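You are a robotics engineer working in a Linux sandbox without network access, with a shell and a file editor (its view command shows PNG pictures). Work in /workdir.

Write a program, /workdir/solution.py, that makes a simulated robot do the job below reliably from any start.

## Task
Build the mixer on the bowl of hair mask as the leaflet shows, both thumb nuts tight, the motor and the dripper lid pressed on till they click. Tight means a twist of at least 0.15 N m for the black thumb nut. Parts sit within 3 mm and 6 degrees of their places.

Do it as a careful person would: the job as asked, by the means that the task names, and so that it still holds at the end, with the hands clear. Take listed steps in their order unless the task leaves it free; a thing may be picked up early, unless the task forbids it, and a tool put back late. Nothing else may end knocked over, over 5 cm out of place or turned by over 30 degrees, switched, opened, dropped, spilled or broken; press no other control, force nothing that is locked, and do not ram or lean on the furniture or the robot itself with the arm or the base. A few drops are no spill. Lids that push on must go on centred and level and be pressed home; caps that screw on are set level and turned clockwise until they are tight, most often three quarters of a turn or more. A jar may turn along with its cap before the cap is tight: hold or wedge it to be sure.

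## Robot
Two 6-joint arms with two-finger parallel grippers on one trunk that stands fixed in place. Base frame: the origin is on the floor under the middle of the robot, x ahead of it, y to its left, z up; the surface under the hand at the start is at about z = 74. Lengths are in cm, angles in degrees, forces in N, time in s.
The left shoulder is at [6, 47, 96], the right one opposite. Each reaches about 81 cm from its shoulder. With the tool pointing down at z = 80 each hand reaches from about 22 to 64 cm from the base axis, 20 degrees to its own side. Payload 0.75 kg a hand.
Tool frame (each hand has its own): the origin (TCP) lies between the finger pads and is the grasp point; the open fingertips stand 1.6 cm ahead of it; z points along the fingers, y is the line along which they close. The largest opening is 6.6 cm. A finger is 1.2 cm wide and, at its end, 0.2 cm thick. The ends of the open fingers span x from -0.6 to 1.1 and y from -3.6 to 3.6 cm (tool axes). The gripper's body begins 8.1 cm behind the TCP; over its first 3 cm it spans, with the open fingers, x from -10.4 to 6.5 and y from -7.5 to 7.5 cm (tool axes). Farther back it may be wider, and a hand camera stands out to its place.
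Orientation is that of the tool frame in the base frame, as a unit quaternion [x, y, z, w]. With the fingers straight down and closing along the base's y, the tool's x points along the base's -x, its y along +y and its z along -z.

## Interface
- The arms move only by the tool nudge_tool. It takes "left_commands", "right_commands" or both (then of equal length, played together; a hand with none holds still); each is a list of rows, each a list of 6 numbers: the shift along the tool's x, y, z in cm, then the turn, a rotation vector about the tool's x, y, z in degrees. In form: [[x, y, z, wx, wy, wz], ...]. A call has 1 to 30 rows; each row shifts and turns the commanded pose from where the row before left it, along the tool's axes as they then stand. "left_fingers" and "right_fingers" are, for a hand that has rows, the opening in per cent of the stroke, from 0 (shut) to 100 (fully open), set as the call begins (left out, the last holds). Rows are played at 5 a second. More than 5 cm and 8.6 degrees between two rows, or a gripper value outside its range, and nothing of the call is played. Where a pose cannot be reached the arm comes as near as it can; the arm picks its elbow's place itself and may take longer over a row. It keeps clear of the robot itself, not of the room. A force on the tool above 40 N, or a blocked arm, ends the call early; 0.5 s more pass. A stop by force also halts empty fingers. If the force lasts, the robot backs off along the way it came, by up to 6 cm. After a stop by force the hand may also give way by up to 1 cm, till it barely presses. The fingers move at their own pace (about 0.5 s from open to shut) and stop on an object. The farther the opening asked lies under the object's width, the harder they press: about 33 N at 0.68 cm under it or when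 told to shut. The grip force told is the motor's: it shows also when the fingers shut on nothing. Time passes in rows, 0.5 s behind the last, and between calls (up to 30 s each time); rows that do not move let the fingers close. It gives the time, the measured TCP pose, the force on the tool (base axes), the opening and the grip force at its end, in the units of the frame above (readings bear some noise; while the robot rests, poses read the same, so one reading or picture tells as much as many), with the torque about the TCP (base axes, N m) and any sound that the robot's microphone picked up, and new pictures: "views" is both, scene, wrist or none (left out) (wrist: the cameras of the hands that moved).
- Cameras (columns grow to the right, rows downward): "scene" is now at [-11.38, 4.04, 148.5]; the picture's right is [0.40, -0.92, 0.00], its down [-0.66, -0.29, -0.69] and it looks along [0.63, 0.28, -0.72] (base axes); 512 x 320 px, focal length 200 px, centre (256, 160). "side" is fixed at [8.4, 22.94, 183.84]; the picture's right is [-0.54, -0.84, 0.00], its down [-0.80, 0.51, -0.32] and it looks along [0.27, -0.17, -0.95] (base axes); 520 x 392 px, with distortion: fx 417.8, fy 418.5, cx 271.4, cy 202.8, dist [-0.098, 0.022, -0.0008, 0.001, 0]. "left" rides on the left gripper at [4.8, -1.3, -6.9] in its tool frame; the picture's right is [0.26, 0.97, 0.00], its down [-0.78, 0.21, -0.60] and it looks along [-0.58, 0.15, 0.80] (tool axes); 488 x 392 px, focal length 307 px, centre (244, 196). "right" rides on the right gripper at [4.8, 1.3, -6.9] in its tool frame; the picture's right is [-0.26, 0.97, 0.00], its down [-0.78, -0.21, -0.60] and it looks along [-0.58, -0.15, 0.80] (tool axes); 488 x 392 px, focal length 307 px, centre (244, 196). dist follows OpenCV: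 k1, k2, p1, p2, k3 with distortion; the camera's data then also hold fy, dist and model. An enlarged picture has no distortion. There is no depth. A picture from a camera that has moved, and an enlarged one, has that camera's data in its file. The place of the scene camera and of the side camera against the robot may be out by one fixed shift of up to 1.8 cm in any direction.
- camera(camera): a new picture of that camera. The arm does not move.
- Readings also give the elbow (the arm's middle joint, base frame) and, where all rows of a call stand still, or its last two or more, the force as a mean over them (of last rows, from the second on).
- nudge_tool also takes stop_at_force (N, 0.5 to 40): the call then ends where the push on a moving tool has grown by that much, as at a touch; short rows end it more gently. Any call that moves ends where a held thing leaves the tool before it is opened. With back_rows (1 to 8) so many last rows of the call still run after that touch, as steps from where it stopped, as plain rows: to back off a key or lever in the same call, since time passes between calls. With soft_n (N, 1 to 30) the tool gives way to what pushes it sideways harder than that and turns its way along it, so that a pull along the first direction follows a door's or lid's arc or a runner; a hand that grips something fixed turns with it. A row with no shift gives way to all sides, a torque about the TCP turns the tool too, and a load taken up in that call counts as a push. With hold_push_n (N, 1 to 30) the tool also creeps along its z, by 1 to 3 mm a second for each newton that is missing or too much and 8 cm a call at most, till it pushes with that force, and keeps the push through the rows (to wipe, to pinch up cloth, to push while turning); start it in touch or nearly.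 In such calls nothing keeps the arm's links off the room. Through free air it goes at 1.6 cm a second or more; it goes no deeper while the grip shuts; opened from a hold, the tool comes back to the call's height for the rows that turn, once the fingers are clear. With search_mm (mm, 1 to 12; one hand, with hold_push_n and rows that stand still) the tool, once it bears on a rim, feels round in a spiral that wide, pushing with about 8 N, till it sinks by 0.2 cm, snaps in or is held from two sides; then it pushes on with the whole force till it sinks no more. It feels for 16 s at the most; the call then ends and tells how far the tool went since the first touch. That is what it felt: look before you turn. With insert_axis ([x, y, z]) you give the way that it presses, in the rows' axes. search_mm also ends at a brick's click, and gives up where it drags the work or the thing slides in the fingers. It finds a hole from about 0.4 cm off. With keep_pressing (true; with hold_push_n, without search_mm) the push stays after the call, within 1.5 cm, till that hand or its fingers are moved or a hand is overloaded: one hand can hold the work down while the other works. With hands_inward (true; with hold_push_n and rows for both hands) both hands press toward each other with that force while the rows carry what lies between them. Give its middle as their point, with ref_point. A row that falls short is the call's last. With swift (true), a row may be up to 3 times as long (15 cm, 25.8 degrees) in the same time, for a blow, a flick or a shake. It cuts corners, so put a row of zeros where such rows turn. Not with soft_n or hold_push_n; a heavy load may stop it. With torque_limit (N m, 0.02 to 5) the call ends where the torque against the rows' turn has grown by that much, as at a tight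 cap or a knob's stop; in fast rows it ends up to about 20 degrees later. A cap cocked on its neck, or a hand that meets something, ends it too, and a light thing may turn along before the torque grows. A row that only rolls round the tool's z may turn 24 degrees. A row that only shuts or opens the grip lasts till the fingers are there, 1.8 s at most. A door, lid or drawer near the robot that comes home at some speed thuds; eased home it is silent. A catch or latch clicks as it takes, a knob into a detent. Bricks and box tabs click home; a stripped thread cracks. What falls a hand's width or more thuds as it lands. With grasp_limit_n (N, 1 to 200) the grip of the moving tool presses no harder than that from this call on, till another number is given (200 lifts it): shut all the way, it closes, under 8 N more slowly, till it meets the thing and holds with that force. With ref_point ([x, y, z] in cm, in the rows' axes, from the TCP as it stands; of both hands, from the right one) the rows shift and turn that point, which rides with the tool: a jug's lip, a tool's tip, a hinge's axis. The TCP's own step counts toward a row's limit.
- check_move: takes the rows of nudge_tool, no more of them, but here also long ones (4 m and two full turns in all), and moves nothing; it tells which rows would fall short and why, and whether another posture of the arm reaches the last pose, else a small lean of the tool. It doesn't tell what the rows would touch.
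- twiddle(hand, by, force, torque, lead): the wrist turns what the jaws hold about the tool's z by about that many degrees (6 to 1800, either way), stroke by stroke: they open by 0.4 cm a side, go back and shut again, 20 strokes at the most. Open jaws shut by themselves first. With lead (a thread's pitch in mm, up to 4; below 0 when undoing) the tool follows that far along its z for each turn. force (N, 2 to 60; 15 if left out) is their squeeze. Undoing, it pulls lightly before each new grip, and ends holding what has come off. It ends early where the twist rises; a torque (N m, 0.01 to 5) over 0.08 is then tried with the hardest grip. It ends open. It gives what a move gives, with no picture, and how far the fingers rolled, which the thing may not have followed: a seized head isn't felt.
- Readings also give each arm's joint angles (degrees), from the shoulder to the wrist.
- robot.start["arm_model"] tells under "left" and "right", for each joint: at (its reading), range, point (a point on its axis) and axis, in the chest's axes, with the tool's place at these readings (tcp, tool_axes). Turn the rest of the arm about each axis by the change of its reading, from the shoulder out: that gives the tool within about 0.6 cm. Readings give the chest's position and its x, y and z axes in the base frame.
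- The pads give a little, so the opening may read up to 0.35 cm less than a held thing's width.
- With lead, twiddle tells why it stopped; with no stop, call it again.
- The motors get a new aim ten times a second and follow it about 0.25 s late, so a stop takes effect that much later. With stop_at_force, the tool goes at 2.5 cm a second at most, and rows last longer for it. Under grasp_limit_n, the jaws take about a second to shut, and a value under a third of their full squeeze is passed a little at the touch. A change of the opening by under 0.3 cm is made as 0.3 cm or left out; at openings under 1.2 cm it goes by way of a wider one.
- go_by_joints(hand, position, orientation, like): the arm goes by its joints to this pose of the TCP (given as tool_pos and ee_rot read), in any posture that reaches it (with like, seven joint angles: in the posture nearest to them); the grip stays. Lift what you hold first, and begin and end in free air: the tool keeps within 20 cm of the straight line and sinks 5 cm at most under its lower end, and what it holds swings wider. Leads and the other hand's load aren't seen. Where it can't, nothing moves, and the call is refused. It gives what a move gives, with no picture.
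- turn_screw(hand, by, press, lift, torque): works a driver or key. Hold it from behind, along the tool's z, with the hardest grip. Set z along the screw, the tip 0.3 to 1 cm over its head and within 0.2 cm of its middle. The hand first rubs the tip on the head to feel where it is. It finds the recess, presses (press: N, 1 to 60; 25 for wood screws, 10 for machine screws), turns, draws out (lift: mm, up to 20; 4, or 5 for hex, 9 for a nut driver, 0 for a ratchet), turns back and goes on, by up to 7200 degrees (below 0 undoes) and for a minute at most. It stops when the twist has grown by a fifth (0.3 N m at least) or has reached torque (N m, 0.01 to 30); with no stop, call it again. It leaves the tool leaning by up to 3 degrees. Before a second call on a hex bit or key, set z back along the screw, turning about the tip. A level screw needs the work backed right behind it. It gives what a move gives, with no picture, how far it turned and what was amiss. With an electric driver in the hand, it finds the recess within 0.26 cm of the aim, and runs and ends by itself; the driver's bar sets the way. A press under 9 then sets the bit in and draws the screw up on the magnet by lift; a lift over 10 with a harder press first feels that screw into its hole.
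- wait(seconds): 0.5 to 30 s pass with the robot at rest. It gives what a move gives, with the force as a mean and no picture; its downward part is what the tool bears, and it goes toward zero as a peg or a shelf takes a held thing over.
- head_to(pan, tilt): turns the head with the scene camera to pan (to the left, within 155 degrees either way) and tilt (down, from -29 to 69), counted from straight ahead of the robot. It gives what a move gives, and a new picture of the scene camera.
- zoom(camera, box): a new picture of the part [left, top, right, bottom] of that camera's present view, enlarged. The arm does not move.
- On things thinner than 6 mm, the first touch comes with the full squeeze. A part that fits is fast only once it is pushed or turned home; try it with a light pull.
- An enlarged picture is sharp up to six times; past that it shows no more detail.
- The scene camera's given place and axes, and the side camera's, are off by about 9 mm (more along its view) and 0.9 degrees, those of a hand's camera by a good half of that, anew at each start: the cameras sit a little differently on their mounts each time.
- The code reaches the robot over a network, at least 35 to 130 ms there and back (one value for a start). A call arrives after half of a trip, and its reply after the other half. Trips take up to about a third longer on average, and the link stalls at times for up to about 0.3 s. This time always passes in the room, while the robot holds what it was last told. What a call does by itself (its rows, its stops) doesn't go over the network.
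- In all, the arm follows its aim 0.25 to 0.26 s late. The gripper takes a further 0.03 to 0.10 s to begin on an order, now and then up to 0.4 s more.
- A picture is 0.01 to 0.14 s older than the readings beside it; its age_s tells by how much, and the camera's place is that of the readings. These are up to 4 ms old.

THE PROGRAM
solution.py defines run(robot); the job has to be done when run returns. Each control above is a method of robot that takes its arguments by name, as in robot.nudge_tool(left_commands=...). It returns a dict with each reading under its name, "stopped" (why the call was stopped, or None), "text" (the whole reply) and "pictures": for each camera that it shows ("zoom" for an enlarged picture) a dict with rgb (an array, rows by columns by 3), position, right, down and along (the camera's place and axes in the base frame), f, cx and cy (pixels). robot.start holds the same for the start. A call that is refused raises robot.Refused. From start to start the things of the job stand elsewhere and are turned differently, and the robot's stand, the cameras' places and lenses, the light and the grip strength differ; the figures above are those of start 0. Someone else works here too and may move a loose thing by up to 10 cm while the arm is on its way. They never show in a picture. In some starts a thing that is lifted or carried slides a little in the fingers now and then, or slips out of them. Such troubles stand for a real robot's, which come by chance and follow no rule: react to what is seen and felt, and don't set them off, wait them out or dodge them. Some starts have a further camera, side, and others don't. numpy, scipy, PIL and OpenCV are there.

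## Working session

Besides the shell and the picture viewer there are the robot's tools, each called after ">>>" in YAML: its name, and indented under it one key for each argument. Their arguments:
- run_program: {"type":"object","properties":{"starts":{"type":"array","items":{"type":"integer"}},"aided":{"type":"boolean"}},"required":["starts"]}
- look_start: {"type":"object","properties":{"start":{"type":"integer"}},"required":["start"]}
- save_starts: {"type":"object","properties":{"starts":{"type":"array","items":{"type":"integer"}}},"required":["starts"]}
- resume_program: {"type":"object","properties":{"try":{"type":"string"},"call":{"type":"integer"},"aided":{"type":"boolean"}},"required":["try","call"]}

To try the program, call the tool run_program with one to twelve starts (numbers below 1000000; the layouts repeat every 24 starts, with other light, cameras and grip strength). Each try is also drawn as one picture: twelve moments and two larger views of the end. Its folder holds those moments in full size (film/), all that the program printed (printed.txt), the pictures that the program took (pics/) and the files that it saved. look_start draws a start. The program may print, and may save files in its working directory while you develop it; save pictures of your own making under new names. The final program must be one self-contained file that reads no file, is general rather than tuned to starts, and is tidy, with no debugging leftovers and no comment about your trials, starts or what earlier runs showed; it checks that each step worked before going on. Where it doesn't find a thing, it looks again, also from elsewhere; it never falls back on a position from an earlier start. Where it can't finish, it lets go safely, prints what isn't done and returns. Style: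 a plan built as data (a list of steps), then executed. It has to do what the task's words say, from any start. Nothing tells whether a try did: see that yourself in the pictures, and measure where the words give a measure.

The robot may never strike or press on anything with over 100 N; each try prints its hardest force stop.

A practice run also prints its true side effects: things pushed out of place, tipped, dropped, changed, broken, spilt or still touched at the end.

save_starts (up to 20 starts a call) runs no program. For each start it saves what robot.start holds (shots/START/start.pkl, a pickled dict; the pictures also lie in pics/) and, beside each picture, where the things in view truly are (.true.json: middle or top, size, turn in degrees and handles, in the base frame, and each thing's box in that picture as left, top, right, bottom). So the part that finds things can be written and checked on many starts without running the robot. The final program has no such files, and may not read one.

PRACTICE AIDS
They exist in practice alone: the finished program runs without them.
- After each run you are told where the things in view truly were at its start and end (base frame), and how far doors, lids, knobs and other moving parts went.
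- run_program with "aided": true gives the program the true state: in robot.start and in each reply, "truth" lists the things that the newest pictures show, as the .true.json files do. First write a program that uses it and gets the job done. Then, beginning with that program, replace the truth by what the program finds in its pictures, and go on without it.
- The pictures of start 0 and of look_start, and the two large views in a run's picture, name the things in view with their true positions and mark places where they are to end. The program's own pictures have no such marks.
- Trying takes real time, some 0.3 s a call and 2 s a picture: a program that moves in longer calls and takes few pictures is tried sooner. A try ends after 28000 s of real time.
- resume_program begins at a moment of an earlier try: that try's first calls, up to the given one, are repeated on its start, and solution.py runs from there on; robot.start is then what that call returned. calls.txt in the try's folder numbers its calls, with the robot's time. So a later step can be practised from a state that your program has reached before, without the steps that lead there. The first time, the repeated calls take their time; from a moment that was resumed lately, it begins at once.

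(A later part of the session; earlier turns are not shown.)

```bash
cd /workdir; cat src/h_spot.py src/h_table.py
```

```text
# ---------------------------------------------------------------- making out parts in a picture


@dataclass
class Sighting:
    kind: Kind
    frame: np.ndarray
    score: float


@cache
def resting_frames(kind):
    """For each tilt at which a part may lie, its frames at all turns, with its middle over the origin."""
    shape, found = kind.shape, []
    for tilt in kind.rests:
        upright = tilt % 180 == 0
        whole = kind.period if upright else 360
        count = max(int(whole / np.clip(40 / max(shape.half[:2 if upright else 3]), 5, 30)), 1)
        frame = turn(1, tilt) @ turn(2, 0 if upright else kind.period / 2)
        frame = shift(*-carry(frame, shape.centre)[:2], -carry(frame, shape.hull)[:, 2].min()) @ frame
        found.append(turn(2, (np.arange(count) / count - 0.5) * whole) @ frame)
    return found


def rating(edges, tints):
    return (edges + 0.15) * np.sqrt(np.clip(tints, 0, 0.6))


def hunches(view, kind, rests, place, radius):
    """Rough matches of a part that lies in one of some ways within a radius of a place on the bench."""
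    shape, scale = kind.shape, view.scale(place)
    stride = 2 if shape.radius * scale < 70 else 4 if shape.radius * scale < 180 else 8
    span, frames = int(radius * scale / stride) + 1, shift(*place) @ rests
    if not view.holds(view.project(place), -stride * span / 2) or view.tint_votes(shape, frames[0], span, stride).max() < 0.16:
        return
    blend = np.mean if kind is BEATER else np.min
    votes = np.array([rating(blend(view.edge_votes(shape, frame, span, stride), 0), view.tint_votes(shape, frame, span, stride))
                      for frame in frames])
    for _ in range(4):
        k, row, column = cheapest(-votes)
        centre = carry(frames[k], shape.centre)
        moved = view.on_level(view.project(centre) + stride * (np.array([column, row]) - span), centre[2])
        yield Sighting(kind, shift(*moved - centre) @ frames[k], float(votes.max()))
        if kind in BOARDS:
            votes[np.abs(wrap(np.arange(len(votes)) - k, len(votes))) < 3] = 0
        else:
            apart = int(0.6 * shape.half[0] * scale / stride) + 2
            votes[:, max(row - apart, 0):row + apart, max(column - apart, 0):column + apart] = 0


def sharpened(view, kind, frame):
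    """Fits a rough match closely, and rates it by its edges and its colours. Most parts stand upright."""
    shape = kind.shape
    size = shape.radius * view.scale(carry(frame, shape.centre))
    firm = firmness((1.0, 1.0, 1.0), (0.5, 0.5, 10) if kind in STEADY else 12)
    fit = fit_edges([view], shape, frame, firm, (26, 18, 12, 8, 4, 2) if size > 100 else (8, 6, 4, 2) if size > 40 else (4, 3, 2))
    edges = (fit.worst + fit.score * fit.seen / (fit.seen + 10)) / 2 + 0.06 * (tilt_of(fit.frame) < 35)
    tints = view.tint_votes(shape, fit.frame, 0, 2)[0, 0]
    return Sighting(kind, fit.frame, float(rating(edges, tints)))


def is_free(kind, frame, bodies):
    """Whether a part can be at a frame without lying within another part."""
    parts = [body for body in bodies if PLANK not in body[0].solids or kind in BOARDS]
    return np.mean(room_for(spread_balls(frame, filling_of(kind) * (1, 1, 1, 0))[:, None], parts) < 0.3) < 0.35


def sightings(view, kind, places, radius, guesses=(), count=10):
    """Frames at which the picture may show a part, near the places or at the guesses, the likeliest first."""
    screens, view.screens, frames = view.screens, [], list(guesses)
    level = TABLE_Z if kind in STEADY else BOARD_Z
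    for rests in resting_frames(kind):
        chosen = []
        rough = [hunch for place in places for hunch in hunches(view, kind, rests, np.r_[place[:2], level], radius)]
        for hunch in sorted(rough, key=lambda hunch: -hunch.score):
            apart = [difference(hunch.frame, other, kind.shape.centre) * (1, 1, 1, 0, 0, 0.02 * kind.shape.radius * kind.keyed)
                     for other in chosen[:count]]
            if len(chosen) < count and all(length(way) > 0.3 * kind.shape.radius for way in apart) and is_free(kind, hunch.frame, screens):
                chosen.append(hunch.frame)
        frames += chosen
    view.screens = screens
    found = [sharpened(view, kind, frame) for frame in frames]
    return sorted((seen for seen in found if is_free(kind, seen.frame, screens)), key=lambda seen: -seen.score)


# ---------------------------------------------------------------- the bench: what stands where, and looking at it

PICTURE = np.array([488.0, 392.0])
WRIST_FOCUS = 306.6
PARKED = {"left": (-20, -15, 100, 0, 85), "right": (-5, -15, 100, 0, 85)}
SAFE_Z = 87.0   # above all loose parts, wherever they may have got to
STIRS = ((0.05, 1.0), (0.3, 4.0), (1.0, 12.0), (2.2, 28.0))
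TABLE = (Shape(box((20, 130), (-120, 130), (60, TABLE_Z))), shift())


class Mishap(Exception):
    """A step went wrong in a way that another try may mend."""


class Lost(Mishap):
    """A thing is not where it was thought to be."""

    def __init__(self, thing):
        super().__init__(f"the {thing.kind.name} is not where it was thought to be")
        self.thing = thing


class Bench:
    def __init__(self, robot):
        self.robot, self.belief = robot, Belief()
        self.left, self.right = self.arms = [Arm(robot, self.belief, side) for side in ("left", "right")]
        self.left.mate, self.right.mate = self.right, self.left
        picture = robot.head_to(pan=12, tilt=50)["pictures"]["scene"]
        self.head = Node(self.belief, None, camera_frame(picture), doubt((1.3, 1.3, 1.5), 0.9))
        self.things = [Thing(self.belief, kind) for kind in STOCK]
        self.boards, self.bowl = self.all(*BOARDS), self.all(BOWL)[0]
        self.fitted, self.done = {"bowl": self.bowl}, set()

    def all(self, *kinds):
        return [thing for thing in self.things if thing.kind in kinds]

    def bodies(self, *without):
        """Everything that a hand must keep clear of, but for what the hands carry."""
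        return [t.body for t in self.things if t not in without and t.parent not in self.arms] + [TABLE]

    def screens(self, thing):
        return [arm.body for arm in self.arms] + [t.screen for t in self.things if t is not thing and not t.missing]

    def over_board(self, points):
        """How far within a board's edge each point lies; negative beside the boards."""
        inside = [PLANK.hull.max(0)[:2] - np.abs(carry(inverse(board.frame), points)[:, :2]) for board in self.boards]
        return np.max(np.min(inside, -1), 0)

    # looking

    def overview(self):
        """One large picture of the bench, pieced together from enlarged ones of the scene camera."""
        wide = View(self.robot.camera(camera="scene")["pictures"]["scene"], self.head.frame)
        corners = np.clip(wide.project(list(product((23, 78), (-44, 74), (TABLE_Z, 84)))), 0, wide.size)
        tile = np.array([16, 10]) * round(wide.f / 36)
        counts = np.minimum(np.ceil(np.ptp(corners, axis=0) / tile).astype(int), wide.size // tile)
        first = np.clip((corners.min(0) + corners.max(0) - counts * tile) / 2, 0, wide.size - counts * tile).astype(int)

        def enlarged(corner):
            picture = self.robot.zoom(camera="scene", box=np.r_[corner, corner + tile].tolist())["pictures"]["zoom"]
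            rgb, (x, y) = np.asarray(picture["rgb"]), corner
            wanted, given = (cv2.GaussianBlur(part.astype(np.float32) + 4, (0, 0), 5) for part in (
                wide.rgb[y:y + tile[1], x:x + tile[0]], cv2.resize(rgb, tile.tolist(), interpolation=cv2.INTER_AREA)))
            return dict(picture, rgb=np.clip(rgb * cv2.resize(wanted / given, rgb.shape[1::-1]), 0, 255).astype(np.uint8))

        tiles = [[enlarged(first + tile * (i, j)) for i in range(counts[0])] for j in range(counts[1])]
        return View(dict(tiles[0][0], rgb=np.vstack([np.hstack([t["rgb"] for t in row]) for row in tiles])), self.head.frame)

    def snap(self, arm, things=(), most=5.0):
        """A picture from the hand's camera, enlarged so far that the things still fit in."""
        middle, half = PICTURE / 2, PICTURE / 2
        if things:
            pixels = []
            for thing in things:
                local = carry(inverse(arm.camera.frame) @ thing.frame, thing.kind.shape.hull)
                most = min(most, max(thing.kind.finest * local[:, 2].mean() / WRIST_FOCUS, 1))
                unsure = self.unsureness(arm, thing, thing.centre)[1]
                margin = 6 + 2.5 * np.sqrt(np.trace(unsure[:3, :3]) / 2) * WRIST_FOCUS / max(local[:, 2].min(), 4)
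                flat = local[:, :2] / np.maximum(local[:, 2:], 1) * WRIST_FOCUS + PICTURE / 2
                pixels += [flat.min(0) - margin, flat.max(0) + margin]
            low, high = np.clip([np.min(pixels, 0), np.max(pixels, 0)], 0, PICTURE)
            half = PICTURE / 2 * np.clip(((high - low) / PICTURE).max(), 1 / most, 1)
            middle = np.clip((low + high) / 2, half, PICTURE - half)
        picture = self.robot.zoom(camera=arm.side, box=np.r_[middle - half, middle + half].tolist())["pictures"]["zoom"]
        arm.note_picture(picture)
        return View(picture, arm.camera.frame)

    def unsureness(self, arm, node, pivot, across=np.inf):
        """How a node moves against the hand's camera with the belief's figures, and the covariance of that.

        The fewer pixels the node spans, the less its size in the picture tells about its distance."""
        slopes = node.motion(pivot) - arm.camera.motion(pivot)
        ray = pivot - arm.camera.frame[:3, 3]
        jitter = doubt((0.015, 0.015, (0.004 + 1.2 / across) * length(ray)), 0.15, rotation_of(turn_between(UP, ray)))
        return slopes, slopes @ self.belief.cov @ slopes.T + jitter

    def match(self, view, kind, frame, unsure):
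        """The best fit of a part's edges within its uncertainty."""
        shape, firm = kind.shape, np.linalg.inv(unsure)
        axis, scale = frame[:3, 2], view.scale(carry(frame, shape.centre))
        sideways = np.sqrt(np.linalg.eigvalsh(view.frame[:3, :2].T @ unsure[:3, :3] @ view.frame[:3, :2])[-1])
        spin = np.sqrt(axis @ unsure[3:, 3:] @ axis)
        lean = np.sqrt(max(np.trace(unsure[3:, 3:]) - spin ** 2, 0) / 2)
        pace = min(kind.period / 3, 40 / shape.half[0]) if kind.period else 360
        count = int(min(2.5 * spin, kind.period / 2) / pace + 0.4)
        starts = [frame @ turn(2, k * pace) for k in range(-count, count + 1)]
        if lean > 8:
            leans = np.vstack([np.zeros((1, 2))] + [ring(15 * k, 6 * k) for k in range(1, int(lean / 7.5) + 1)])
            starts = [nudged(start, np.r_[0, 0, 0, frame[:3, :2] @ way], carry(frame, shape.centre)) for start in starts for way in leans]
        ray = carry(frame, shape.centre) - view.eye
        deep, swell = np.sqrt(unit(ray) @ unsure[:3, :3] @ unit(ray)), 6 * length(ray) / (shape.radius * scale)
        count = int(min(2.5 * deep / swell, 3))
        starts = [shift(*unit(ray) * k * max(swell, 0.8 * deep)) @ start for start in starts for k in range(-count, count + 1)]
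        if 2.5 * sideways * scale > 8 or len(starts) > 5:
            stride = 2 if sideways * scale < 30 else 4
            starts = [found for _, found in sorted((view.slide(shape, start, 3 * sideways * scale, stride) for start in starts),
                                                   key=lambda slid: -slid[0])[:3]] + [frame]
        loose = scale * (min(sideways, 0.1) + np.radians(min(lean, 6)) * shape.radius + 0.01 * np.sqrt(np.trace(unsure[:3, :3])) * shape.radius)
        reaches = (20, 14, 8, 5, 3, 2) if loose > 10 else (12, 8, 4, 2) if loose > 4 else (7, 4, 2)
        fits = [fit_edges([view], shape, start, firm, reaches, frame) for start in starts]
        away = [difference(fit.frame, frame, shape.centre) for fit in fits]
        return max(zip(fits, away), key=lambda pair: pair[0].score - 0.004 * pair[1] @ firm @ pair[1])[0]

    def measure(self, arm, view, thing, least=0.33):
        """Finds a thing in a picture and takes that into the belief.

        Gives the score of the match, 0 if the thing isn't there, and None where too little of it can be seen."""
        view.frame, view.screens = arm.camera.frame, self.screens(thing)
        scale = view.scale(thing.centre)
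        slopes, unsure = self.unsureness(arm, thing, thing.centre, 2 * thing.kind.shape.radius * scale)
        if thing.missing or view.outline(*thing.body)[3].sum() < 12 + min(0.6 * scale * np.sqrt(np.trace(unsure[:3, :3])), 30):
            return None
        fit = self.match(view, thing.kind, thing.frame, unsure)
        step = difference(fit.frame, thing.frame, thing.kind.shape.centre)
        surprise = step @ np.linalg.solve(unsure, step)
        if fit.score - 0.003 * max(surprise - 12, 0) < least or surprise > 60:
            return 0 if fit.seen > 60 else None
        self.belief.absorb(slopes, unsure, step, fit.spread)
        return fit.score - 0.002 * surprise

    def measure_fingers(self, arm, view):
        """The fingers in a picture tell how the camera sits on the hand."""
        shape, view.frame, view.screens = fingertips(round(arm.gap, 2)), arm.camera.frame, []
        slopes, unsure = self.unsureness(arm, arm, carry(arm.frame, shape.centre))
        fit = self.match(view, Kind("fingers", shape), arm.frame, unsure)
        if fit.score > 0.52:
            self.belief.absorb(slopes, unsure, difference(fit.frame, arm.frame, shape.centre), fit.spread)

    def find(self, arm, view, thing):
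        """Measures a thing that may have moved, a little or else a good deal. The farther, the better it has to match."""
        thing.stir(*STIRS[0])
        outcomes = [(0, self.belief.state())]
        for level, stir in enumerate(STIRS):
            with self.belief.trial():
                if level:
                    thing.stir(*stir)
                score = self.measure(arm, view, thing, 0.21 + 0.055 * level)
                if score is None and len(outcomes) == 1:
                    return None
                if score:
                    outcomes.append((score - 0.055 * level, self.belief.state()))
            if score and score > 0.42:
                break
        score, state = max(outcomes, key=lambda outcome: outcome[0])
        self.belief.go_back(state)
        return score

    def look(self, arm, thing, kin=(), most=5.0):
        """Takes a picture of a thing and gives what find gives. Its kin are measured too, and may vouch for it."""
        view = self.snap(arm, [thing], most)
        found = self.find(arm, view, thing)
        vouched = [self.measure(arm, view, other) for other in kin]
        return found or (None if any(vouched) else found)

    # moving about

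    def swept(self, arm, postures, gap):
        """For each posture, balls that fill the arm, its hand and its load."""
        balls = hand_balls(round(max(arm.gap, gap or 0), 1))
        if arm.load:
            balls = np.vstack([balls, spread_balls(arm.load.local, filling_of(arm.load.kind))])
        return np.concatenate([spread_balls(arm.tool_at(postures), balls), arm.limb_balls(postures)], -2)

    def clearance(self, arm, postures, gap=None, limit=3.0, without=()):
        """For each posture, how far the arm, its hand and its load stay from everything."""
        balls = self.swept(arm, postures, gap)
        others = [arm.mate.body] + ([arm.mate.load.body] if arm.mate.load else [])
        limbs = arm.mate.limb_balls(arm.mate.joints)
        large = balls[..., balls.reshape(-1, balls.shape[-2], 4)[0, :, 3] > 2, None, :]
        apart = (np.linalg.norm(large[..., :3] - limbs[:, :3], axis=-1) - large[..., 3] - limbs[:, 3]).min((-1, -2))
        return np.minimum(room_for(balls, self.bodies(*without) + others, limit), apart)

    def route(self, arm, goal, gap=None):
        """Postures to pass on the way to a goal posture, and by how much that way falls short of a safe distance."""
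        options = []
        for first, last in sorted(product((0, 6, 12, 20, 28), repeat=2), key=sum):
            corners = np.array([arm.joints, arm.raised(arm.joints, first), arm.raised(goal, last), goal])
            if np.isfinite(strain(corners[1:3][[first > 0, last > 0]])).all():
                counts = [int(np.abs(b - a) @ (0.5, 0.5, 0.4, 0.15, 0.2, 0.08)) + 1 for a, b in zip(corners, corners[1:])]
                way = np.vstack([np.linspace(a, b, n, endpoint=False) for a, b, n in zip(corners, corners[1:], counts)] + [goal])
                room, tips = self.clearance(arm, way, gap), arm.tool_at(way)[:, :3, 3]
                ends = [room[k] + 0.25 * np.linalg.norm(tips - tips[k], axis=1) - 0.2 for k in (0, -1)]
                low = lowest(self.swept(arm, way, gap))
                floors = [low[k] + np.linalg.norm((tips - tips[k])[:, :2], axis=1) - 4 for k in (0, -1)]
                dip = min(0.1 * (np.minimum(np.minimum(*floors), SAFE_Z - 1) - low).max(), 0.5)
                options.append((max((np.minimum(np.minimum(*ends), 2.5) - room).max(), dip), corners[1:]))
                if options[-1][0] <= 0:
                    break
        short, corners = min(options, key=lambda option: option[0])
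        return corners, short

    def travel(self, arm, goal, gap=None, pace=1.2):
        """Takes the arm to a posture by a free way."""
        arm.anchor()
        corners, short = self.route(arm, goal, gap)
        if short > 1.5:
            raise Mishap(f"no free way for the {arm.side} arm")
        if arm.follow(corners, pace, 2, gap=gap):
            raise Mishap(f"the {arm.side} arm was stopped on its way")

    def park(self, arm):
        goal = np.r_[PARKED[arm.side], np.clip(arm.joints[5], -90, 90)]
        if np.abs(arm.joints - goal)[:3].max() > 5:
            self.travel(arm, goal)

    def vantages(self, arm, point, distance, elevation=90):
        """Postures from which the hand's camera sees a point from about an elevation, the easiest first."""
        tools = np.array([turn(2, heading) @ turn(1, 180 + tilt) @ turn(2, roll - heading) for tilt in (0, 15, 30, 45, 60)
                          for heading in range(0, 360, 45 if tilt else 360) for roll in range(0, 360, 30)])
        sight = carry(arm.lens, distance * unit(np.array([0, -0.25, 1])))
        tools[:, :3, 3] = point - tools[:, :3, :3] @ sight
        back = unit((tools @ arm.lens)[:, :3, 3] - point)
        low = np.maximum(SAFE_Z - lowest(spread_balls(tools, hand_balls(STROKE))), 0)
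        tools[:, :3, 3] += back * (low / np.maximum(back[:, 2], 0.3))[:, None]
        postures = arm.solve(tools)
        cost = strain(postures) + low / 20 + np.abs(postures - arm.joints)[:, 3:].max(1) / 400
        cost += (360 / elevation * (np.sin(np.radians(elevation)) - back[:, 2])) ** 2 / 4
        order = np.argsort(cost)[:min(np.isfinite(cost).sum(), 120)]
        return postures[order][self.clearance(arm, postures[order], STROKE, 4.0) > 3.5]

    def tour(self, arm, point, distance, count, elevation=90):
        """Takes the hand's camera to see a point, each time from another side."""
        options = self.vantages(arm, point, distance, elevation)
        sights = unit((arm.tool_at(options) @ arm.lens)[:, :3, 3] - point)
        cost = np.linspace(0, 90 / elevation, len(options))
        for _ in range(min(count, len(options))):
            best = cost.argmin()
            self.travel(arm, options[best], STROKE)
            yield
            cost += 3 * np.maximum(1 - np.linalg.norm(sights - sights[best], axis=1) / 0.6, 0)
            cost += np.abs(options - options[best]).max(1) / 150

    def inspect(self, arm, thing, views=1):
        """Measures a thing and its neighbours from above, and from other sides if need be."""
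        near = [t for t in self.things if t is not thing and t.root is thing.root]
        seen = 0
        for _ in self.tour(arm, thing.centre, 15 + thing.kind.shape.radius, views + 2):
            seen += bool(self.look(arm, thing, near, 4.0 if seen else 2.0))
            if seen == views:
                break
        if not seen:
            raise Lost(thing)
```

```bash
cd /workdir; cat src/h_takestock.py src/i_ways.py
```

```text
# ---------------------------------------------------------------- finding the things

LIKELY = {HOLDER_BOARD: 0.15, PEG_BOARD: 0.15, LEAFLET: 0.15, BOWL: 0.2, ORANGE: 0.25, BLUE: 0.25, PIN: 0.25}
RIVALS = ((HOLDER_BOARD,), (PEG_BOARD,), (LEAFLET,), (BOWL, LID, COVER, MOTOR, DRIPPER), (ORANGE, BLUE, CAP, NUT, BUSH, PIN), (BEATER,))
LEAFLET_PLACES = list(product((72, 88), (0, 16, 32)))
GAPS = (6.6, 5.0, 3.6, 6.6, 4.3, 5.8, 6.6, 3.0)


def ground(bench, thing, frame, camera):
    """Takes a sighting into the belief: the thing rests on a board or on the table, and flat if it is clear of all edges."""
    kind, eye = thing.kind, camera.frame[:3, 3]

    def lowered(frame, level):
        ray = carry(frame, kind.shape.centre) - eye
        return shift(*ray * (level - carry(frame, kind.shape.hull)[:, 2].min()) / ray[2]) @ frame

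    raised = lowered(frame, BOARD_Z)
    inside = bench.over_board(carry(raised, np.vstack([kind.shape.centre, kind.shape.hull])))
    level = BOARD_Z if kind not in STEADY and inside[0] > 0 and (inside.min() > 0 or abs(wrap(tilt_of(frame), 90)) < 8) else TABLE_Z
    if kind in STEADY or (inside.min() > 0.7 or inside.max() < -0.9) and abs(wrap(tilt_of(frame), 180)) < 12:
        frame = nudged(frame, np.r_[0, 0, 0, turn_between(frame[:3, 2], UP * frame[2, 2])], carry(frame, kind.shape.centre))
        height, lean = (0.04, 0.25) if kind.keyed else (0.25, 3.0)
    else:
        height, lean = 0.4, 3.0 if kind.keyed else 9.0
    spin = 50 if kind is BOWL else 4 if kind.keyed else 30 if tilt_of(frame) < 12 else 9
    thing.put(lowered(frame, level), camera, (0.4, 0.4, height), (lean, lean, spin))


def home_of(bench, thing):
    """Where a thing was last seen, or else the board that its like lie on."""
    return thing.centre if thing.centre[2] > 50 else bench.boards[thing.kind in (BEATER, BUSH, LID)].centre


def look_for(bench, camera, view, things, found):
    """Shares sightings out among missing things, the likeliest first. The rest are kept as leads."""
    def worth(thing, seen):
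        centre = carry(seen.frame, thing.kind.shape.centre)
        astray = length((centre - home_of(bench, thing))[:2]) * (thing.kind not in STEADY)
        doubted = sum(length(centre[:2] - place) < 3 for place in thing.false_places)
        return seen.score - 0.25 * np.clip((astray - 22) / 20, 0, 1) - 0.0001 * astray - 0.08 * doubted

    offers = [(worth(thing, seen), thing, seen) for thing in things for seen in found if seen.kind is thing.kind]
    for score, thing, seen in sorted(offers, key=lambda offer: -offer[0]):
        if thing.missing and is_free(thing.kind, seen.frame, bench.screens(thing)):
            if score > LIKELY.get(thing.kind, 0.3):
                ground(bench, thing, seen.frame, camera)
            elif score > 0.17 and camera is bench.head:
                thing.leads.append(carry(seen.frame, thing.kind.shape.centre))


def review(bench, camera, view):
    """Checks the loose parts that a picture should show, and then looks for all that is missing."""
    view.frame = camera.frame
    for thing in bench.things:
        if thing.parent is None and not thing.missing and thing.kind not in STEADY:
            view.screens = []
            whole = view.outline(*thing.body)[3].sum()
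            view.screens = bench.screens(thing)
            if view.holds(view.project(carry(thing.frame, thing.kind.shape.hull))).all() and view.outline(*thing.body)[3].sum() > 0.75 * whole:
                thing.missing = True
                found = sightings(view, thing.kind, [thing.centre], 2.0, [thing.frame], 3)
                look_for(bench, camera, view, [thing], found)
                thing.missing &= all(seen.score < 0.16 for seen in found)
    spacing = 16 if camera is bench.head else 6
    places = [(x, y) for x in range(23 + spacing // 2, 73, spacing) for y in range(-46 + spacing // 2, 82, spacing)]
    for kinds in RIVALS:
        view.screens, missing, found = bench.screens(None), [thing for thing in bench.all(*kinds) if thing.missing], []
        for kind in dict.fromkeys(thing.kind for thing in missing):
            held = [seen for seen in sightings(view, PIN, [], 0, [bench.boards[0].frame @ PIN_IN_HOLDER] * (kind is PIN)) if seen.score > 0.35]
            found += held or sightings(view, kind, LEAFLET_PLACES if kind is LEAFLET else places, 0.6 * spacing)
        look_for(bench, camera, view, missing, found)


def search(bench, thing):
    """Looks for a missing thing with the hands' cameras: where it seemed to be, then ever farther from its home."""
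    home, leads, thing.leads = home_of(bench, thing), thing.leads[:2], []
    points = sorted(product((32, 46, 60), range(-34, 72, 15), (BOARD_Z,)), key=lambda point: length(home - point))
    for point in map(np.array, leads + [home] + points):
        arm = bench.left if point[1] > 5 else bench.right
        if thing.missing and not arm.load:
            bench.park(arm.mate)
            for _ in bench.tour(arm, point, 21, 1):
                review(bench, arm.camera, bench.snap(arm))
    if thing.missing:
        raise Mishap(f"the {thing.kind.name} is not to be found")


def look_over(bench):
    for arm in bench.arms:
        bench.park(arm)
    review(bench, bench.head, bench.overview())


def calibrate(bench, arm, targets):
    """Looks at large things from postures far apart, and so learns the errors of the arm and its camera."""
    looks, before = [], bench.belief.cov.copy()
    for gap, thing in zip(GAPS, [thing for thing in targets if not thing.missing] * len(GAPS)):
        options = bench.vantages(arm, thing.centre, 15 + 1.2 * thing.kind.shape.radius)
        if len(options):
            apart = [np.linalg.norm((options - joints) * (1, 1, 1, 1, 1, 0.5), axis=1) for joints, *_ in looks]
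            bench.travel(arm, options[np.min(apart, 0).argmax() if looks else 0], gap)
            view = bench.snap(arm)
            looks.append((arm.joints, arm.gap, view))

    def take_in(first, least):
        """Goes through the looks from one of them on. Gives how well they agree with each other."""
        agreement = 0.0
        for arm.joints, arm.gap, view in looks[first:] + looks[:first]:
            bench.measure_fingers(arm, view)
            view.frame, view.screens = arm.camera.frame, [arm.body]
            shown = {thing: view.outline(*thing.body)[3].sum() for thing in bench.all(BOWL, LID, COVER, MOTOR, *BOARDS)}
            for thing in sorted(shown, key=shown.get, reverse=True):
                if shown[thing] > least:
                    agreement += max((bench.measure(arm, view, thing) or 0) - 0.3, 0) * shown[thing]
        return agreement

    def tried(first):
        with bench.belief.trial():
            return take_in(first, 130)

    first = max(range(len(looks)), key=tried, default=0)
    take_in(first, 130)
    bench.belief.cov = before
    take_in(first, 60)
    arm.note(arm.reply)
    bench.park(arm)


def survey(bench, step):
    look_over(bench)
    for thing in bench.all(*STEADY):
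        if thing.missing:
            search(bench, thing)
    calibrate(bench, bench.right, bench.all(COVER, MOTOR))
    calibrate(bench, bench.left, bench.all(BOWL, LID))
    for thing in bench.things:
        if thing.missing:
            search(bench, thing)


def identify(bench, arm, thing):
    """Looks closely at a loose part from two sides, to be sure of how it lies."""
    looks, guesses = [], []
    for _ in bench.tour(arm, thing.centre, 15 + thing.kind.shape.radius, 2):
        if not looks:
            review(bench, arm.camera, bench.snap(arm))
        if thing.missing:
            raise Lost(thing)
        view = bench.snap(arm, [thing], 2.5)
        view.screens = bench.screens(thing)
        looks.append((arm.joints, view))
        for seen in sightings(view, thing.kind, [thing.centre], 1.2, [thing.frame], 2)[:3]:
            if all(length(other[:3, 2] - seen.frame[:3, 2]) > 0.15 for _, other in guesses):
                guesses.append((arm.joints, seen.frame))

    def adopt(guess):
        arm.joints, frame = guess
        ground(bench, thing, frame, arm.camera)
        return [bench.measure(arm, view, thing) or 0 for arm.joints, view in looks]

    def tried(guess):
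        with bench.belief.trial():
            return sum(adopt(guess)) + 0.03 * (tilt_of(thing.frame) < 35)

    if not guesses or not any(adopt(max(guesses, key=tried))):
        raise Lost(thing)


# ---------------------------------------------------------------- ways to bring a part to its seat

BACK = 3.5          # how far the open hand stands back from a part before and after it holds it
LIFT = 3.0
PASS_COST = 5.0
STAGE_COST = 6.0


def reach_costs(bench, arm, thing, holds, widths, frame, rise):
    """What it costs to take or leave a part at a frame with each of the holds; infinite where it can't be done."""
    tools = frame @ inverse(holds)
    postures = arm.solve(np.array([tools, shift(z=rise) @ tools, tools @ shift(z=-BACK)]))
    cost = np.where(np.abs(postures - postures[0]).max((0, -1)) < 40, strain(postures).max(0), np.inf)
    bodies, within = bench.bodies(thing), np.isfinite(cost)
    cost[within] += pinch_cost(room_for(arm.limb_balls(postures[0][within])[:, 7:], bodies, 1.5), 0.5) - 0.2
    for width in np.unique(widths):
        open_hand, places = hand_balls(opening(width)), np.argwhere(np.isfinite(cost) & (widths == width)[:, None])
        for first in range(0, len(places), 150):
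            some = tuple(places[first:first + 150].T)
            room = room_for(spread_balls(tools[some], open_hand), bodies)
            for moved in (tools[some] @ shift(z=-BACK / 2), tools[some] @ shift(z=-BACK), shift(z=rise / 2) @ tools[some]):
                free = room > 0.1
                room[free] = np.minimum(room[free], room_for(spread_balls(moved[free], open_hand), bodies))
            cost[some] += pinch_cost(room)
    return cost


def easiest(bench, thing, grips, onward=0.0):
    """The arm, the hold and the width with which a hand gets to a thing most easily."""
    costs = np.array([reach_costs(bench, arm, thing, grips.holds, grips.width, thing.frame, 1.0) for arm in bench.arms])
    costs += grips.cost[:, None] + onward
    if np.isinf(costs.min()):
        raise Mishap(f"no way to get at the {thing.kind.name}")
    side, grip, spin = cheapest(costs)
    return bench.arms[side], grips.holds[grip, spin], grips.width[grip]


def rough_grips(thing):
    """Grips with level fingers round the middle of a thing, however it lies; they may turn it as they shut."""
    tools = np.array([turn(2, np.arange(0, 360, 15)) @ turn(1, 180 + tilt) for tilt in range(-60, 61, 15)]).reshape(-1, 4, 4)
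    tools = np.concatenate([shift(*thing.centre) @ tools @ shift(*-PAD - (0, 0, depth)) for depth in (0, 0.4, 0.7)])
    holds = inverse(tools) @ thing.frame
    widths = np.array([np.ceil(5 * np.ptp(carry(hold, thing.kind.shape.hull)[:, 1])) / 5 for hold in holds])
    room = np.array([room_for(spread_balls(tool, hand_balls(opening(width))), [thing.body]) for tool, width in zip(tools, widths)])
    return Grips(holds[:, None], widths, 2 * widths + holds[:, 2, :] @ np.r_[thing.kind.shape.centre, 1] + pinch_cost(room))


def free_spots(bench, thing, count=4):
    """Level places within both arms' reach where a part can stand upright for a while."""
    shape, spots = thing.kind.shape, []
    known = np.vstack([carry(frame, body.hull)[:, :2] for body, frame in (t.body for t in bench.boards + [bench.bowl])])
    planes = ConvexHull(known).equations
    foot = np.c_[shape.hull[:, :2] * (1 + 0.6 / shape.half[0]), np.zeros(len(shape.hull))][::1 + len(shape.hull) // 60]
    others = [t.screen for t in bench.things if t is not thing]
    for x, y, yaw in product(np.arange(24, 58, 1.5), np.arange(-20, 21, 1.5), range(0, 360, 45) if thing.kind.keyed else (0,)):
        far = max(length(arm.foot[:2, 3] - (x, y)) for arm in bench.arms)
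        frame = shift(x, y) @ turn(2, yaw) @ shift(*-shape.centre[:2])
        rim = carry(frame, foot)
        if far < 68 and (planes @ (x, y, 1)).max() < -0.5 * shape.half[0]:
            on = bench.over_board(rim) > 0
            if on.all() or not on.any():
                frame[2, 3] = BOARD_Z if on.any() else TABLE_Z
                balls = spread_balls(frame, filling_of(thing.kind))
                room = room_for(np.c_[balls[:, :2], np.maximum(balls[:, 2], BOARD_Z + 1.8), balls[:, 3]], others, 4.0)
                if room > 1.0:
                    spots.append((far - 1.5 * room, frame))
    chosen = []
    for _, frame in sorted(spots, key=lambda spot: spot[0]):
        if all(length(difference(frame, other) * (1, 1, 1, 0, 0, 0.04)) > 4 for other in chosen):
            chosen.append(frame)
    return chosen[:count]


class Ways:
    """For each arm and grip, the cost of the rest of a part's way: straight to its seat, by the other hand, or by a stop on the bench."""

    def __init__(self, bench, thing, step):
        self.bench, self.thing, self.step, self.grips = bench, thing, step, grips_of(thing.kind)
        self.rest = {arm: self.seat_costs(arm, self.grips.holds, self.grips.width).min((0, 2)) for arm in bench.arms}
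        self.spots = None

    def costs_at(self, arm, frame, holds=None, lift=LIFT):
        widths = self.grips.width if holds is None else np.array([arm.width])
        return reach_costs(self.bench, arm, self.thing, self.grips.holds if holds is None else holds, widths, frame, lift)

    def seat_costs(self, arm, holds, widths):
        base, slant = self.bench.fitted[self.step.base].frame, np.degrees(np.arccos(np.clip(-holds[:, :1, 2, 2], -1, 1)))
        usable = slant[:, 0] < self.step.slant
        costs = np.full((len(self.step.seats),) + holds.shape[:2], np.inf)
        for cost, seat in zip(costs, self.step.seats):
            if usable.any():
                cost[usable] = reach_costs(self.bench, arm, self.thing, holds[usable], widths[usable], base @ seat, self.step.entry + 2)
        return costs + 2 * (slant / max(self.step.slant, 30)) ** 2

    def widen(self):
        """Takes in the ways that need more than one grip."""
        if self.spots is None:
            arms, passes = self.bench.arms, passes_of(self.thing.kind)
            frames = free_spots(self.bench, self.thing) if self.thing.kind.stands else []
            stops = [{arm: self.costs_at(arm, frame).min(1) for arm in arms} for frame in frames]
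            for _ in range(3):
                onward = [STAGE_COST + min((stop[arm] + self.grips.cost + self.rest[arm]).min() for arm in arms) for stop in stops]
                for arm in arms:
                    passed = PASS_COST + (passes + self.grips.cost + self.rest[arm.mate]).min(1)
                    self.rest[arm] = np.min([self.rest[arm], passed, *[stop[arm] + rest for stop, rest in zip(stops, onward)]], 0)
            self.spots = list(zip(frames, onward))

    def first_grip(self, lift):
        """The arm, the hold and the width with which to take the part from where it is, if there are any."""
        taking = [self.costs_at(arm, self.thing.frame, lift=lift) + self.grips.cost[:, None] for arm in self.bench.arms]
        for _ in range(2):
            costs = np.array([cost + self.rest[arm][:, None] for cost, arm in zip(taking, self.bench.arms)])
            if costs.min() > PASS_COST + 3:
                self.widen()
        side, grip, spin = cheapest(costs)
        return (self.bench.arms[side], self.grips.holds[grip, spin], self.grips.width[grip]) if np.isfinite(costs.min()) else None

    def next_move(self, arm):
        """What the arm that holds the part does next: ("fit", seat), ("stage", frame) or ("pass", holds and widths)."""
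        spins = SPINS[:1] if self.thing.kind.keyed else SPINS
        holds = (self.thing.local @ spins)[None]
        costs = self.seat_costs(arm, holds, np.array([arm.width]))[:, 0]
        seat, spin = cheapest(costs)
        moves = [(costs.min(), "fit", self.step.seats[seat] @ spins[spin].T)]
        if costs.min() > PASS_COST + 3:
            self.widen()
            for frame, onward in self.spots:
                costs = self.costs_at(arm, frame, holds)[0]
                moves.append((costs.min() + onward, "stage", frame @ spins[costs.argmin()].T))
            if not self.thing.kind.keyed:
                costs = pinch_cost(room_to_pass(self.grips, self.thing.local, arm.width, 2))
                costs += (self.grips.cost + self.rest[arm.mate])[:, None]
                best = [np.unravel_index(k, costs.shape) for k in np.argsort(costs, None)[:8] if np.isfinite(costs.flat[k])]
                moves.append((costs.min() + PASS_COST, "pass", [(self.grips.holds[k, 2 * s], self.grips.width[k]) for k, s in best]))
        cost, *move = min(moves, key=lambda option: option[0])
        if np.isinf(cost):
            raise Mishap(f"no way to bring the {self.thing.kind.name} to its place")
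        return move
```

```bash
cd /workdir; cat src/j_hands.py src/m_job.py
```

```text
# ---------------------------------------------------------------- taking, passing and setting down

MEETING_POINTS = ((32, -6, 102), (36, -12, 100), (28, 0, 106), (36, -4, 110))


def unspun(thing, like):
    """The thing's frame, turned about its own axis to lie like another frame, unless its turn matters."""
    return thing.frame if thing.kind.keyed else thing.frame @ turn(2, yaw_of(inverse(thing.frame) @ like))


def close_on(arm, thing, width):
    arm.fingers(0)
    if not width - 0.55 < arm.gap < width + 0.3:
        withdraw(arm, opening(width))
        thing.loosen(0.5, 8)
        raise Mishap(f"the fingers did not get the {thing.kind.name}")
    take_on(arm, thing, width)


def take_on(arm, thing, width):
    """Notes that the pads have centred a thing, which rides with the hand from now on."""
    local = inverse(arm.frame) @ thing.frame
    handle = carry(local, (*thing.kind.handle, 0))
    between = handle + local[:3, 2] * ((PAD - handle) @ local[:3, 2])
    local = shift(0, -between[1]) @ local
    thing.attach(arm, local, np.zeros((6, 6)))
    arm.load, arm.width = thing, width
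    thing.stir(0.12, 3.0)


def check_load(bench, arm):
    """Makes sure that the hand still has its part, and finds how it lies there."""
    thing = arm.load
    if arm.gap < 0.2:
        let_go(arm, STROKE)
        raise Lost(thing)
    if not bench.look(arm, thing):
        raise Mishap(f"the {thing.kind.name} can't be made out in the hand")


def let_go(arm, gap=None, parent=None):
    """Opens the fingers; the thing stays where it is."""
    thing, frame = arm.load, arm.load.frame
    arm.fingers(opening(arm.width) if gap is None else gap)
    arm.load = None
    thing.attach(parent, frame if parent is None else inverse(parent.frame) @ frame, doubt(0.15, 3.0))


def reach_for(bench, arm, thing, hold, width):
    """Brings the open fingers round a thing."""
    planned = thing.frame

    def goal(back=0.0):
        return unspun(thing, planned) @ inverse(hold) @ shift(z=-back)

    bench.park(arm.mate)
    bench.travel(arm, arm.solve(goal(BACK)), opening(width))
    if not bench.look(arm, thing):
        raise Lost(thing)
    postures = arm.solve(np.array([goal(1.8), goal()]))
    moved = length(difference(thing.frame, planned, thing.kind.shape.centre)[:3])
    if moved > 1.5 or np.isinf(strain(postures)).any() or bench.clearance(arm, postures, without=[thing]).min() < 0:
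        raise Mishap(f"the {thing.kind.name} lies otherwise than it seemed")
    arm.glide(goal(1.8))
    arm.settle(goal(1.5), within=0.08)
    arm.glide(goal(), 0.3, free=False)


def withdraw(arm, gap):
    arm.fingers(gap)
    arm.glide(arm.frame @ shift(z=-BACK), 0.4, free=False)


def pick(bench, arm, thing, hold, width, lift):
    reach_for(bench, arm, thing, hold, width)
    close_on(arm, thing, width)
    arm.glide(shift(z=lift) @ arm.frame, 0.4, free=False)
    check_load(bench, arm)


def stage(bench, arm, frame):
    """Sets the held part down."""
    thing = arm.load
    bench.travel(arm, arm.solve(shift(z=LIFT) @ frame @ inverse(thing.local)))
    check_load(bench, arm)
    tool = frame @ inverse(thing.local)
    arm.settle(shift(z=0.7) @ tool, within=0.1)
    arm.glide(shift(z=-0.15) @ tool, 0.2, free=False)
    let_go(arm)
    thing.attach(None, frame, doubt((0.3, 0.3, 0.05), (1.0, 1.0, 5.0)))
    arm.glide(arm.frame @ shift(z=-BACK), free=False)


def put_down(bench, arm):
    """Lays a part on a free place however it hangs in the hand, and takes it as missing."""
    thing = arm.load
    bottom = min(carry(frame, shape.hull)[:, 2].min() for shape, frame in (thing.body, arm.body))
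    hanging = shift(*-thing.centre[:2], 0.2 - bottom) @ arm.frame
    tools = np.array([shift(*carry(spot, thing.kind.shape.centre)[:2], spot[2, 3]) @ SPINS @ hanging for spot in free_spots(bench, thing, 8)])
    if len(tools):
        postures = arm.solve(np.array([tools, shift(z=5) @ tools]))
        cost = strain(postures).max(0) + pinch_cost(bench.clearance(arm, postures[0].reshape(-1, 6), without=bench.boards), 0.05).reshape(len(tools), -1)
        if np.isfinite(cost.min()):
            bench.travel(arm, postures[1][cheapest(cost)])
            arm.glide(tools[cheapest(cost)], 0.2, free=False)
            let_go(arm)
            arm.glide(arm.frame @ shift(z=-BACK), free=False)
            thing.missing = True


def fetch_nearer(bench, thing):
    """Takes a part that no good grip gets at in any way at all, and lays it where the hands have more choice."""
    arm, hold, width = easiest(bench, thing, rough_grips(thing))
    reach_for(bench, arm, thing, hold, width)
    arm.fingers(0)
    if arm.gap > 0.3:
        take_on(arm, thing, width)
        arm.glide(shift(z=LIFT) @ arm.frame, 0.4, free=False)
        put_down(bench, arm)
    else:
        withdraw(arm, opening(width))
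    search(bench, thing)


def meeting(bench, giver, options):
    """Postures in which the two hands can meet, for the first of the taker's holds that allows it."""
    taker, thing = giver.mate, giver.load
    turns = np.array([turn(2, heading) @ turn(1, 180 - tilt) @ turn(2, roll) for tilt in (15, 40, 65, 90, 115)
                      for heading in giver.mirror * np.arange(30, 151, 30) for roll in range(0, 360, 30)])
    tools = np.concatenate([shift(*(point - carry(frame @ thing.local, thing.kind.shape.centre))) @ frame[None]
                            for point in MEETING_POINTS for frame in turns])
    for hold, width in options:
        others = tools @ thing.local @ inverse(hold)
        mine, theirs = giver.solve(np.array([tools, tools @ shift(z=-5)])), taker.solve(np.array([others, others @ shift(z=-5)]))
        facing = np.maximum(0.5 - taker.mirror * others[:, 1, 2], 0) + np.maximum(0.5 - giver.mirror * tools[:, 1, 2], 0)
        cost = strain(mine).max(0) + strain(theirs).max(0) + 3 * facing
        cost += (np.abs(mine[0] - mine[1]).max(1) / 25) ** 2 + (np.abs(theirs[0] - theirs[1]).max(1) / 25) ** 2
        for k in np.argsort(cost)[:30]:
            balls = np.vstack([spread_balls(tools[k], hand_balls(STROKE)), spread_balls(others[k] @ shift(z=-5), hand_balls(STROKE))])
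            if cost[k] < 4 and room_for(balls, bench.bodies(), 3.0) > 2.5:
                return mine[0, k], hold, width
    raise Mishap(f"the hands find no way to pass the {thing.kind.name}")


def hand_over(bench, giver, options):
    taker, thing = giver.mate, giver.load
    joints, hold, width = meeting(bench, giver, options)
    bench.travel(giver, joints)
    planned = thing.frame

    def goal(back=0.0):
        return unspun(thing, planned) @ inverse(hold) @ shift(z=-back)

    bench.travel(taker, taker.solve(goal(5)), min(width + LEEWAY + 0.2, STROKE))
    check_load(bench, giver)
    for back in (2.5, 1.2):
        bench.look(taker, thing)
        taker.glide(goal(back))
    taker.settle(goal(1.2), within=0.06)
    taker.glide(goal(), 0.3, free=False)
    close_on(taker, thing, width)
    giver.load = None
    giver.fingers(min(giver.width + LEEWAY + 0.2, STROKE))
    giver.glide(giver.frame @ shift(z=-5), 0.3, free=False)
    check_load(bench, taker)
    bench.park(giver)


# ---------------------------------------------------------------- the job


def stud_strain(bench, frame):
    """How awkward it is to turn the nuts, were the bowl at this frame."""
    tools = np.array([[frame @ shift(*xy, z) @ turn(1, 180) for z in (15, 19.5)] for xy in STUDS])
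    return np.min([strain(arm.solve(tools) * (1, 1, 1, 1, 1, 0)).max(1) for arm in bench.arms], 0).max()


def draw_bowl_near(bench, step):
    """Where the hands can't get straight over the nuts, draws the bowl nearer by its rim."""
    bowl = bench.bowl
    for _ in range(3):
        if stud_strain(bench, bowl.frame) < 0.4:
            return
        bench.inspect(bench.left, bowl)
        others = [t.body for t in bench.things if t.root is not bowl]
        wall = np.array([(*xy, z, 0.3) for radius, z in ((6.1, 0.4), (6.5, 2.5), (7, 5), (7.5, 8.5)) for xy in ring(radius, 48)])
        options = []
        for way in (shift(x, y) for x in np.arange(-20, 0.1, 1.0) for y in np.arange(-10, 14.1, 1.0)):
            if (way @ bowl.frame)[0, 3] > 37 and stud_strain(bench, shift(0.7, -0.7) @ way @ bowl.frame) < 0.3:
                sweep = np.array([shift(*share * way[:3, 3]) @ bowl.frame for share in (0.25, 0.5, 0.75, 1)])
                room = room_for(spread_balls(sweep, wall), others, 2.0).min()
                options += [(length(way[:3, 3]) - 1.5 * room, way)] * bool(room > 0.3)
        if not options:
            raise Mishap("there is no room to draw the bowl nearer")
        way = min(options, key=lambda option: option[0])[1]
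        side = turn(2, np.degrees(np.arctan2(way[1, 3], way[0, 3])) - yaw_of(bowl.frame)) @ shift(7.5, 0, 8.4)
        holds = inverse(np.array([side @ turn(1, 180 + lean) @ turn(2, np.array([90, -90])) for lean in (6, 13, 20)]))
        onward = reach_costs(bench, bench.left, bowl, holds, np.full(3, 1.2), way @ bowl.frame, 1.0)
        arm, hold, width = easiest(bench, bowl, Grips(holds, np.full(3, 1.2), np.array([0, 0.4, 1.0])), onward)
        reach_for(bench, arm, bowl, hold, width)
        arm.fingers(0)
        start = arm.frame
        arm.glide(way @ start, 0.12, free=False)
        bowl.local = shift(*(arm.frame - start)[:2, 3]) @ bowl.local
        bowl.loosen((0.5, 0.5, 0.01), (0.01, 0.01, 8))
        arm.relax()
        withdraw(arm, opening(width))
        bench.inspect(arm, bowl, 2)
    if stud_strain(bench, bowl.frame) >= 0.4:
        raise Mishap("the bowl stays too far away")


def bring(bench, thing, step):
    """Takes a part from where it lies to the hand that can fit it. Gives that arm and the seat."""
    ways = Ways(bench, thing, step)
    for _ in range(8):
        arm = next((arm for arm in bench.arms if arm.load), None)
        if arm is None:
            arm = bench.left if thing.centre[1] > 3 else bench.right
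            bench.park(arm.mate)
            if thing.parent is None:
                identify(bench, arm, thing)
            else:
                bench.inspect(arm, thing, 2)
            lift = max(thing.kind.lift, step.entry + 0.5 if thing.parent else 0)
            grip = ways.first_grip(lift)
            if grip is None:
                fetch_nearer(bench, thing)
                continue
            arm, hold, width = grip
            pick(bench, arm, thing, hold, width, lift)
        move, target = ways.next_move(arm)
        if move == "fit":
            return arm, target
        {"stage": stage, "pass": hand_over}[move](bench, arm, target)
    raise Mishap(f"the {thing.kind.name} does not get to its place")


def mount(bench, step):
    """Fetches a part and puts it on its seat."""
    spare = [thing for thing in bench.all(step.kind) if thing not in bench.fitted.values()]
    thing = min(spare, key=lambda t: (t.parent is None, t.missing, t.tries, length(t.centre - bench.bowl.centre)))
    thing.tries += 1
    if thing.missing:
        search(bench, thing)
    if not any(arm.load for arm in bench.arms):
        bench.park(bench.right)
        bench.inspect(bench.left, bench.fitted[step.base])
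    arm, thing.seat = bring(bench, thing, step)
    descent = Descent(bench, arm, step, thing.seat)
    bench.park(arm.mate)
    bench.travel(arm, arm.solve(descent.tool(step.entry + 2)))
    step.finish(descent)
    check_seat(bench, arm, thing, step.proud)
    bench.fitted[step.name] = thing
    if step.kind is LID and thing.seat[0, 0] < 0:
        bench.fitted["beater 1"], bench.fitted["beater 2"] = bench.fitted["beater 2"], bench.fitted["beater 1"]


@dataclass
class Step:
    name: str
    action: object
    base: str = "bowl"    # the fitted part that carries the new one, or that the step works on
    kind: Kind = None
    seats: tuple = ()     # the new part's frame in its base's; either one where there are two
    entry: float = 0.0    # how far above its seat it first may touch
    finish: object = lay
    proud: float = 0.0    # how far above its seat it may stay for now
    slant: float = 110    # the greatest angle between the hand and the part's axis
    guide: str = ""       # the shaft that it slides down on
    tries: int = 8
    vital: bool = True    # the work can't go on without it


PLAN = [
    Step("survey of the bench", survey, tries=3),
    Step("bowl within reach", draw_bowl_near, tries=1, vital=False),
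    *[Step(f"beater {n}", mount, "bowl", BEATER, (shift(*xy, 1.3),), 2.5) for n, xy in enumerate(SHAFTS, 1)],
    Step("bowl within reach, with the beaters out of its way", draw_bowl_near, tries=3, vital=False),
    Step("lid", mount, "bowl", LID, (shift(z=9.3), shift(z=9.3) @ turn(2, 180)), 3.8),
    *[Step(f"bush {n}", mount, "lid", BUSH, (shift(*xy, -0.49),), 3.0, guide=f"beater {n}") for n, xy in enumerate(SHAFTS, 1)],
    *[Step(f"orange gear {n}", mount, "lid", ORANGE, (shift(*xy, 0.91),), 1.6, guide=f"beater {n}") for n, xy in enumerate(SHAFTS, 1)],
    Step("blue gear", mount, "lid", BLUE, (shift(*DRIVE, 0.9),), 2.4),
    Step("cover", mount, "lid", COVER, (shift(),), 4.2, proud=0.1),
    Step("thumb nut 1", mount, "lid", NUT, (shift(*STUDS[0], 3.26),), 0.9, start_nut, THREAD, 5),
    Step("thumb nut 1 tight", tighten_nut, "thumb nut 1", tries=4),
    Step("thumb nut 2", mount, "lid", NUT, (shift(*STUDS[1], 3.26),), 0.9, start_nut, THREAD, 5),
    Step("thumb nut 2 tight", tighten_nut, "thumb nut 2", tries=4),
    Step("thumb nut 1 still tight", tighten_nut, "thumb nut 1", tries=3, vital=False),
    Step("lid square on the bowl", square_lid, "cover", tries=2, vital=False),
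    Step("motor", mount, "cover", MOTOR, (shift(*DRIVE, 3.26),), 1.6, snap_on, 0.2, 50),
    Step("motor clicked", press_home, "motor", tries=2, vital=False),
    Step("dripper", mount, "lid", DRIPPER, (shift(*SPOUT, -1.2),), 1.2),
    Step("dripper lid", mount, "dripper", CAP, (shift(z=5.7),), 0.5, snap_on, 0.2, 50),
    Step("dripper lid clicked", press_home, "dripper lid", tries=2, vital=False),
    Step("drip pin", mount, "dripper lid", PIN, (shift(z=1.5 - 5.52),), 5.6),
    Step("lid still square", square_lid, "motor", tries=2, vital=False),
]


def lose(bench, thing):
    """Gives a thing up as missing, unless others ride on it that would hide it."""
    if all(t.parent is not thing or t.kind is BEATER for t in bench.things):
        fallen = shift(z=TABLE_Z - carry(thing.frame, thing.kind.shape.hull)[:, 2].min()) @ thing.frame
        thing.false_places.append(fallen[:2, 3])
        thing.attach(None, fallen, doubt(1.0, 10.0))
        thing.missing = True
        for name in [name for name, fitted in bench.fitted.items() if fitted is thing is not bench.bowl]:
            del bench.fitted[name]
            bench.done.discard(name)


def recover(bench, mishap, start_anew):
    """Gets the hands clear after a mishap, and finds again what was lost."""
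    for arm in bench.arms:
        thing = arm.load
        if thing:
            arm.fingers(0)
            if arm.gap < 0.2:
                let_go(arm, opening(arm.width))
                lose(bench, thing)
        above = arm.raised(arm.joints, 4)
        if bench.clearance(arm, arm.joints[None])[0] < min(1.5, bench.clearance(arm, above[None])[0]):
            arm.follow([above], 0.3, free=False)
    if isinstance(mishap, Lost) and mishap.thing.parent not in bench.arms:
        lose(bench, mishap.thing)
    for arm in bench.arms:
        if arm.load and start_anew:
            put_down(bench, arm)
    if start_anew or any(thing.missing for thing in bench.things):
        look_over(bench)
    if bench.bowl.missing:
        search(bench, bench.bowl)


def execute(bench, plan):
    """Works through the plan, always at the first step that isn't done. Gives the names of the steps that failed."""
    setbacks, passed_over = Counter(), []
    while todo := [step for step in plan if step.name not in bench.done and step.name not in passed_over]:
        step = todo[0]
        try:
            step.action(bench, step)
            bench.done.add(step.name)
        except (Mishap, bench.robot.Refused) as mishap:
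            print(f"{step.name}: {mishap}")
            setbacks[step.name] += 1
            with suppress(Mishap, bench.robot.Refused):
                recover(bench, mishap, setbacks[step.name] % 3 == 0)
            if setbacks[step.name] >= step.tries:
                if step.vital:
                    break
                passed_over.append(step.name)
    return [step.name for step in plan if step.name not in bench.done]


def run(robot):
    bench = Bench(robot)
    undone = execute(bench, PLAN)
    for arm in bench.arms:
        with suppress(Mishap, robot.Refused):
            if arm.load:
                put_down(bench, arm)
            bench.park(arm)
    print("Not done: " + ", ".join(undone) if undone else "The mixer is built.")
```

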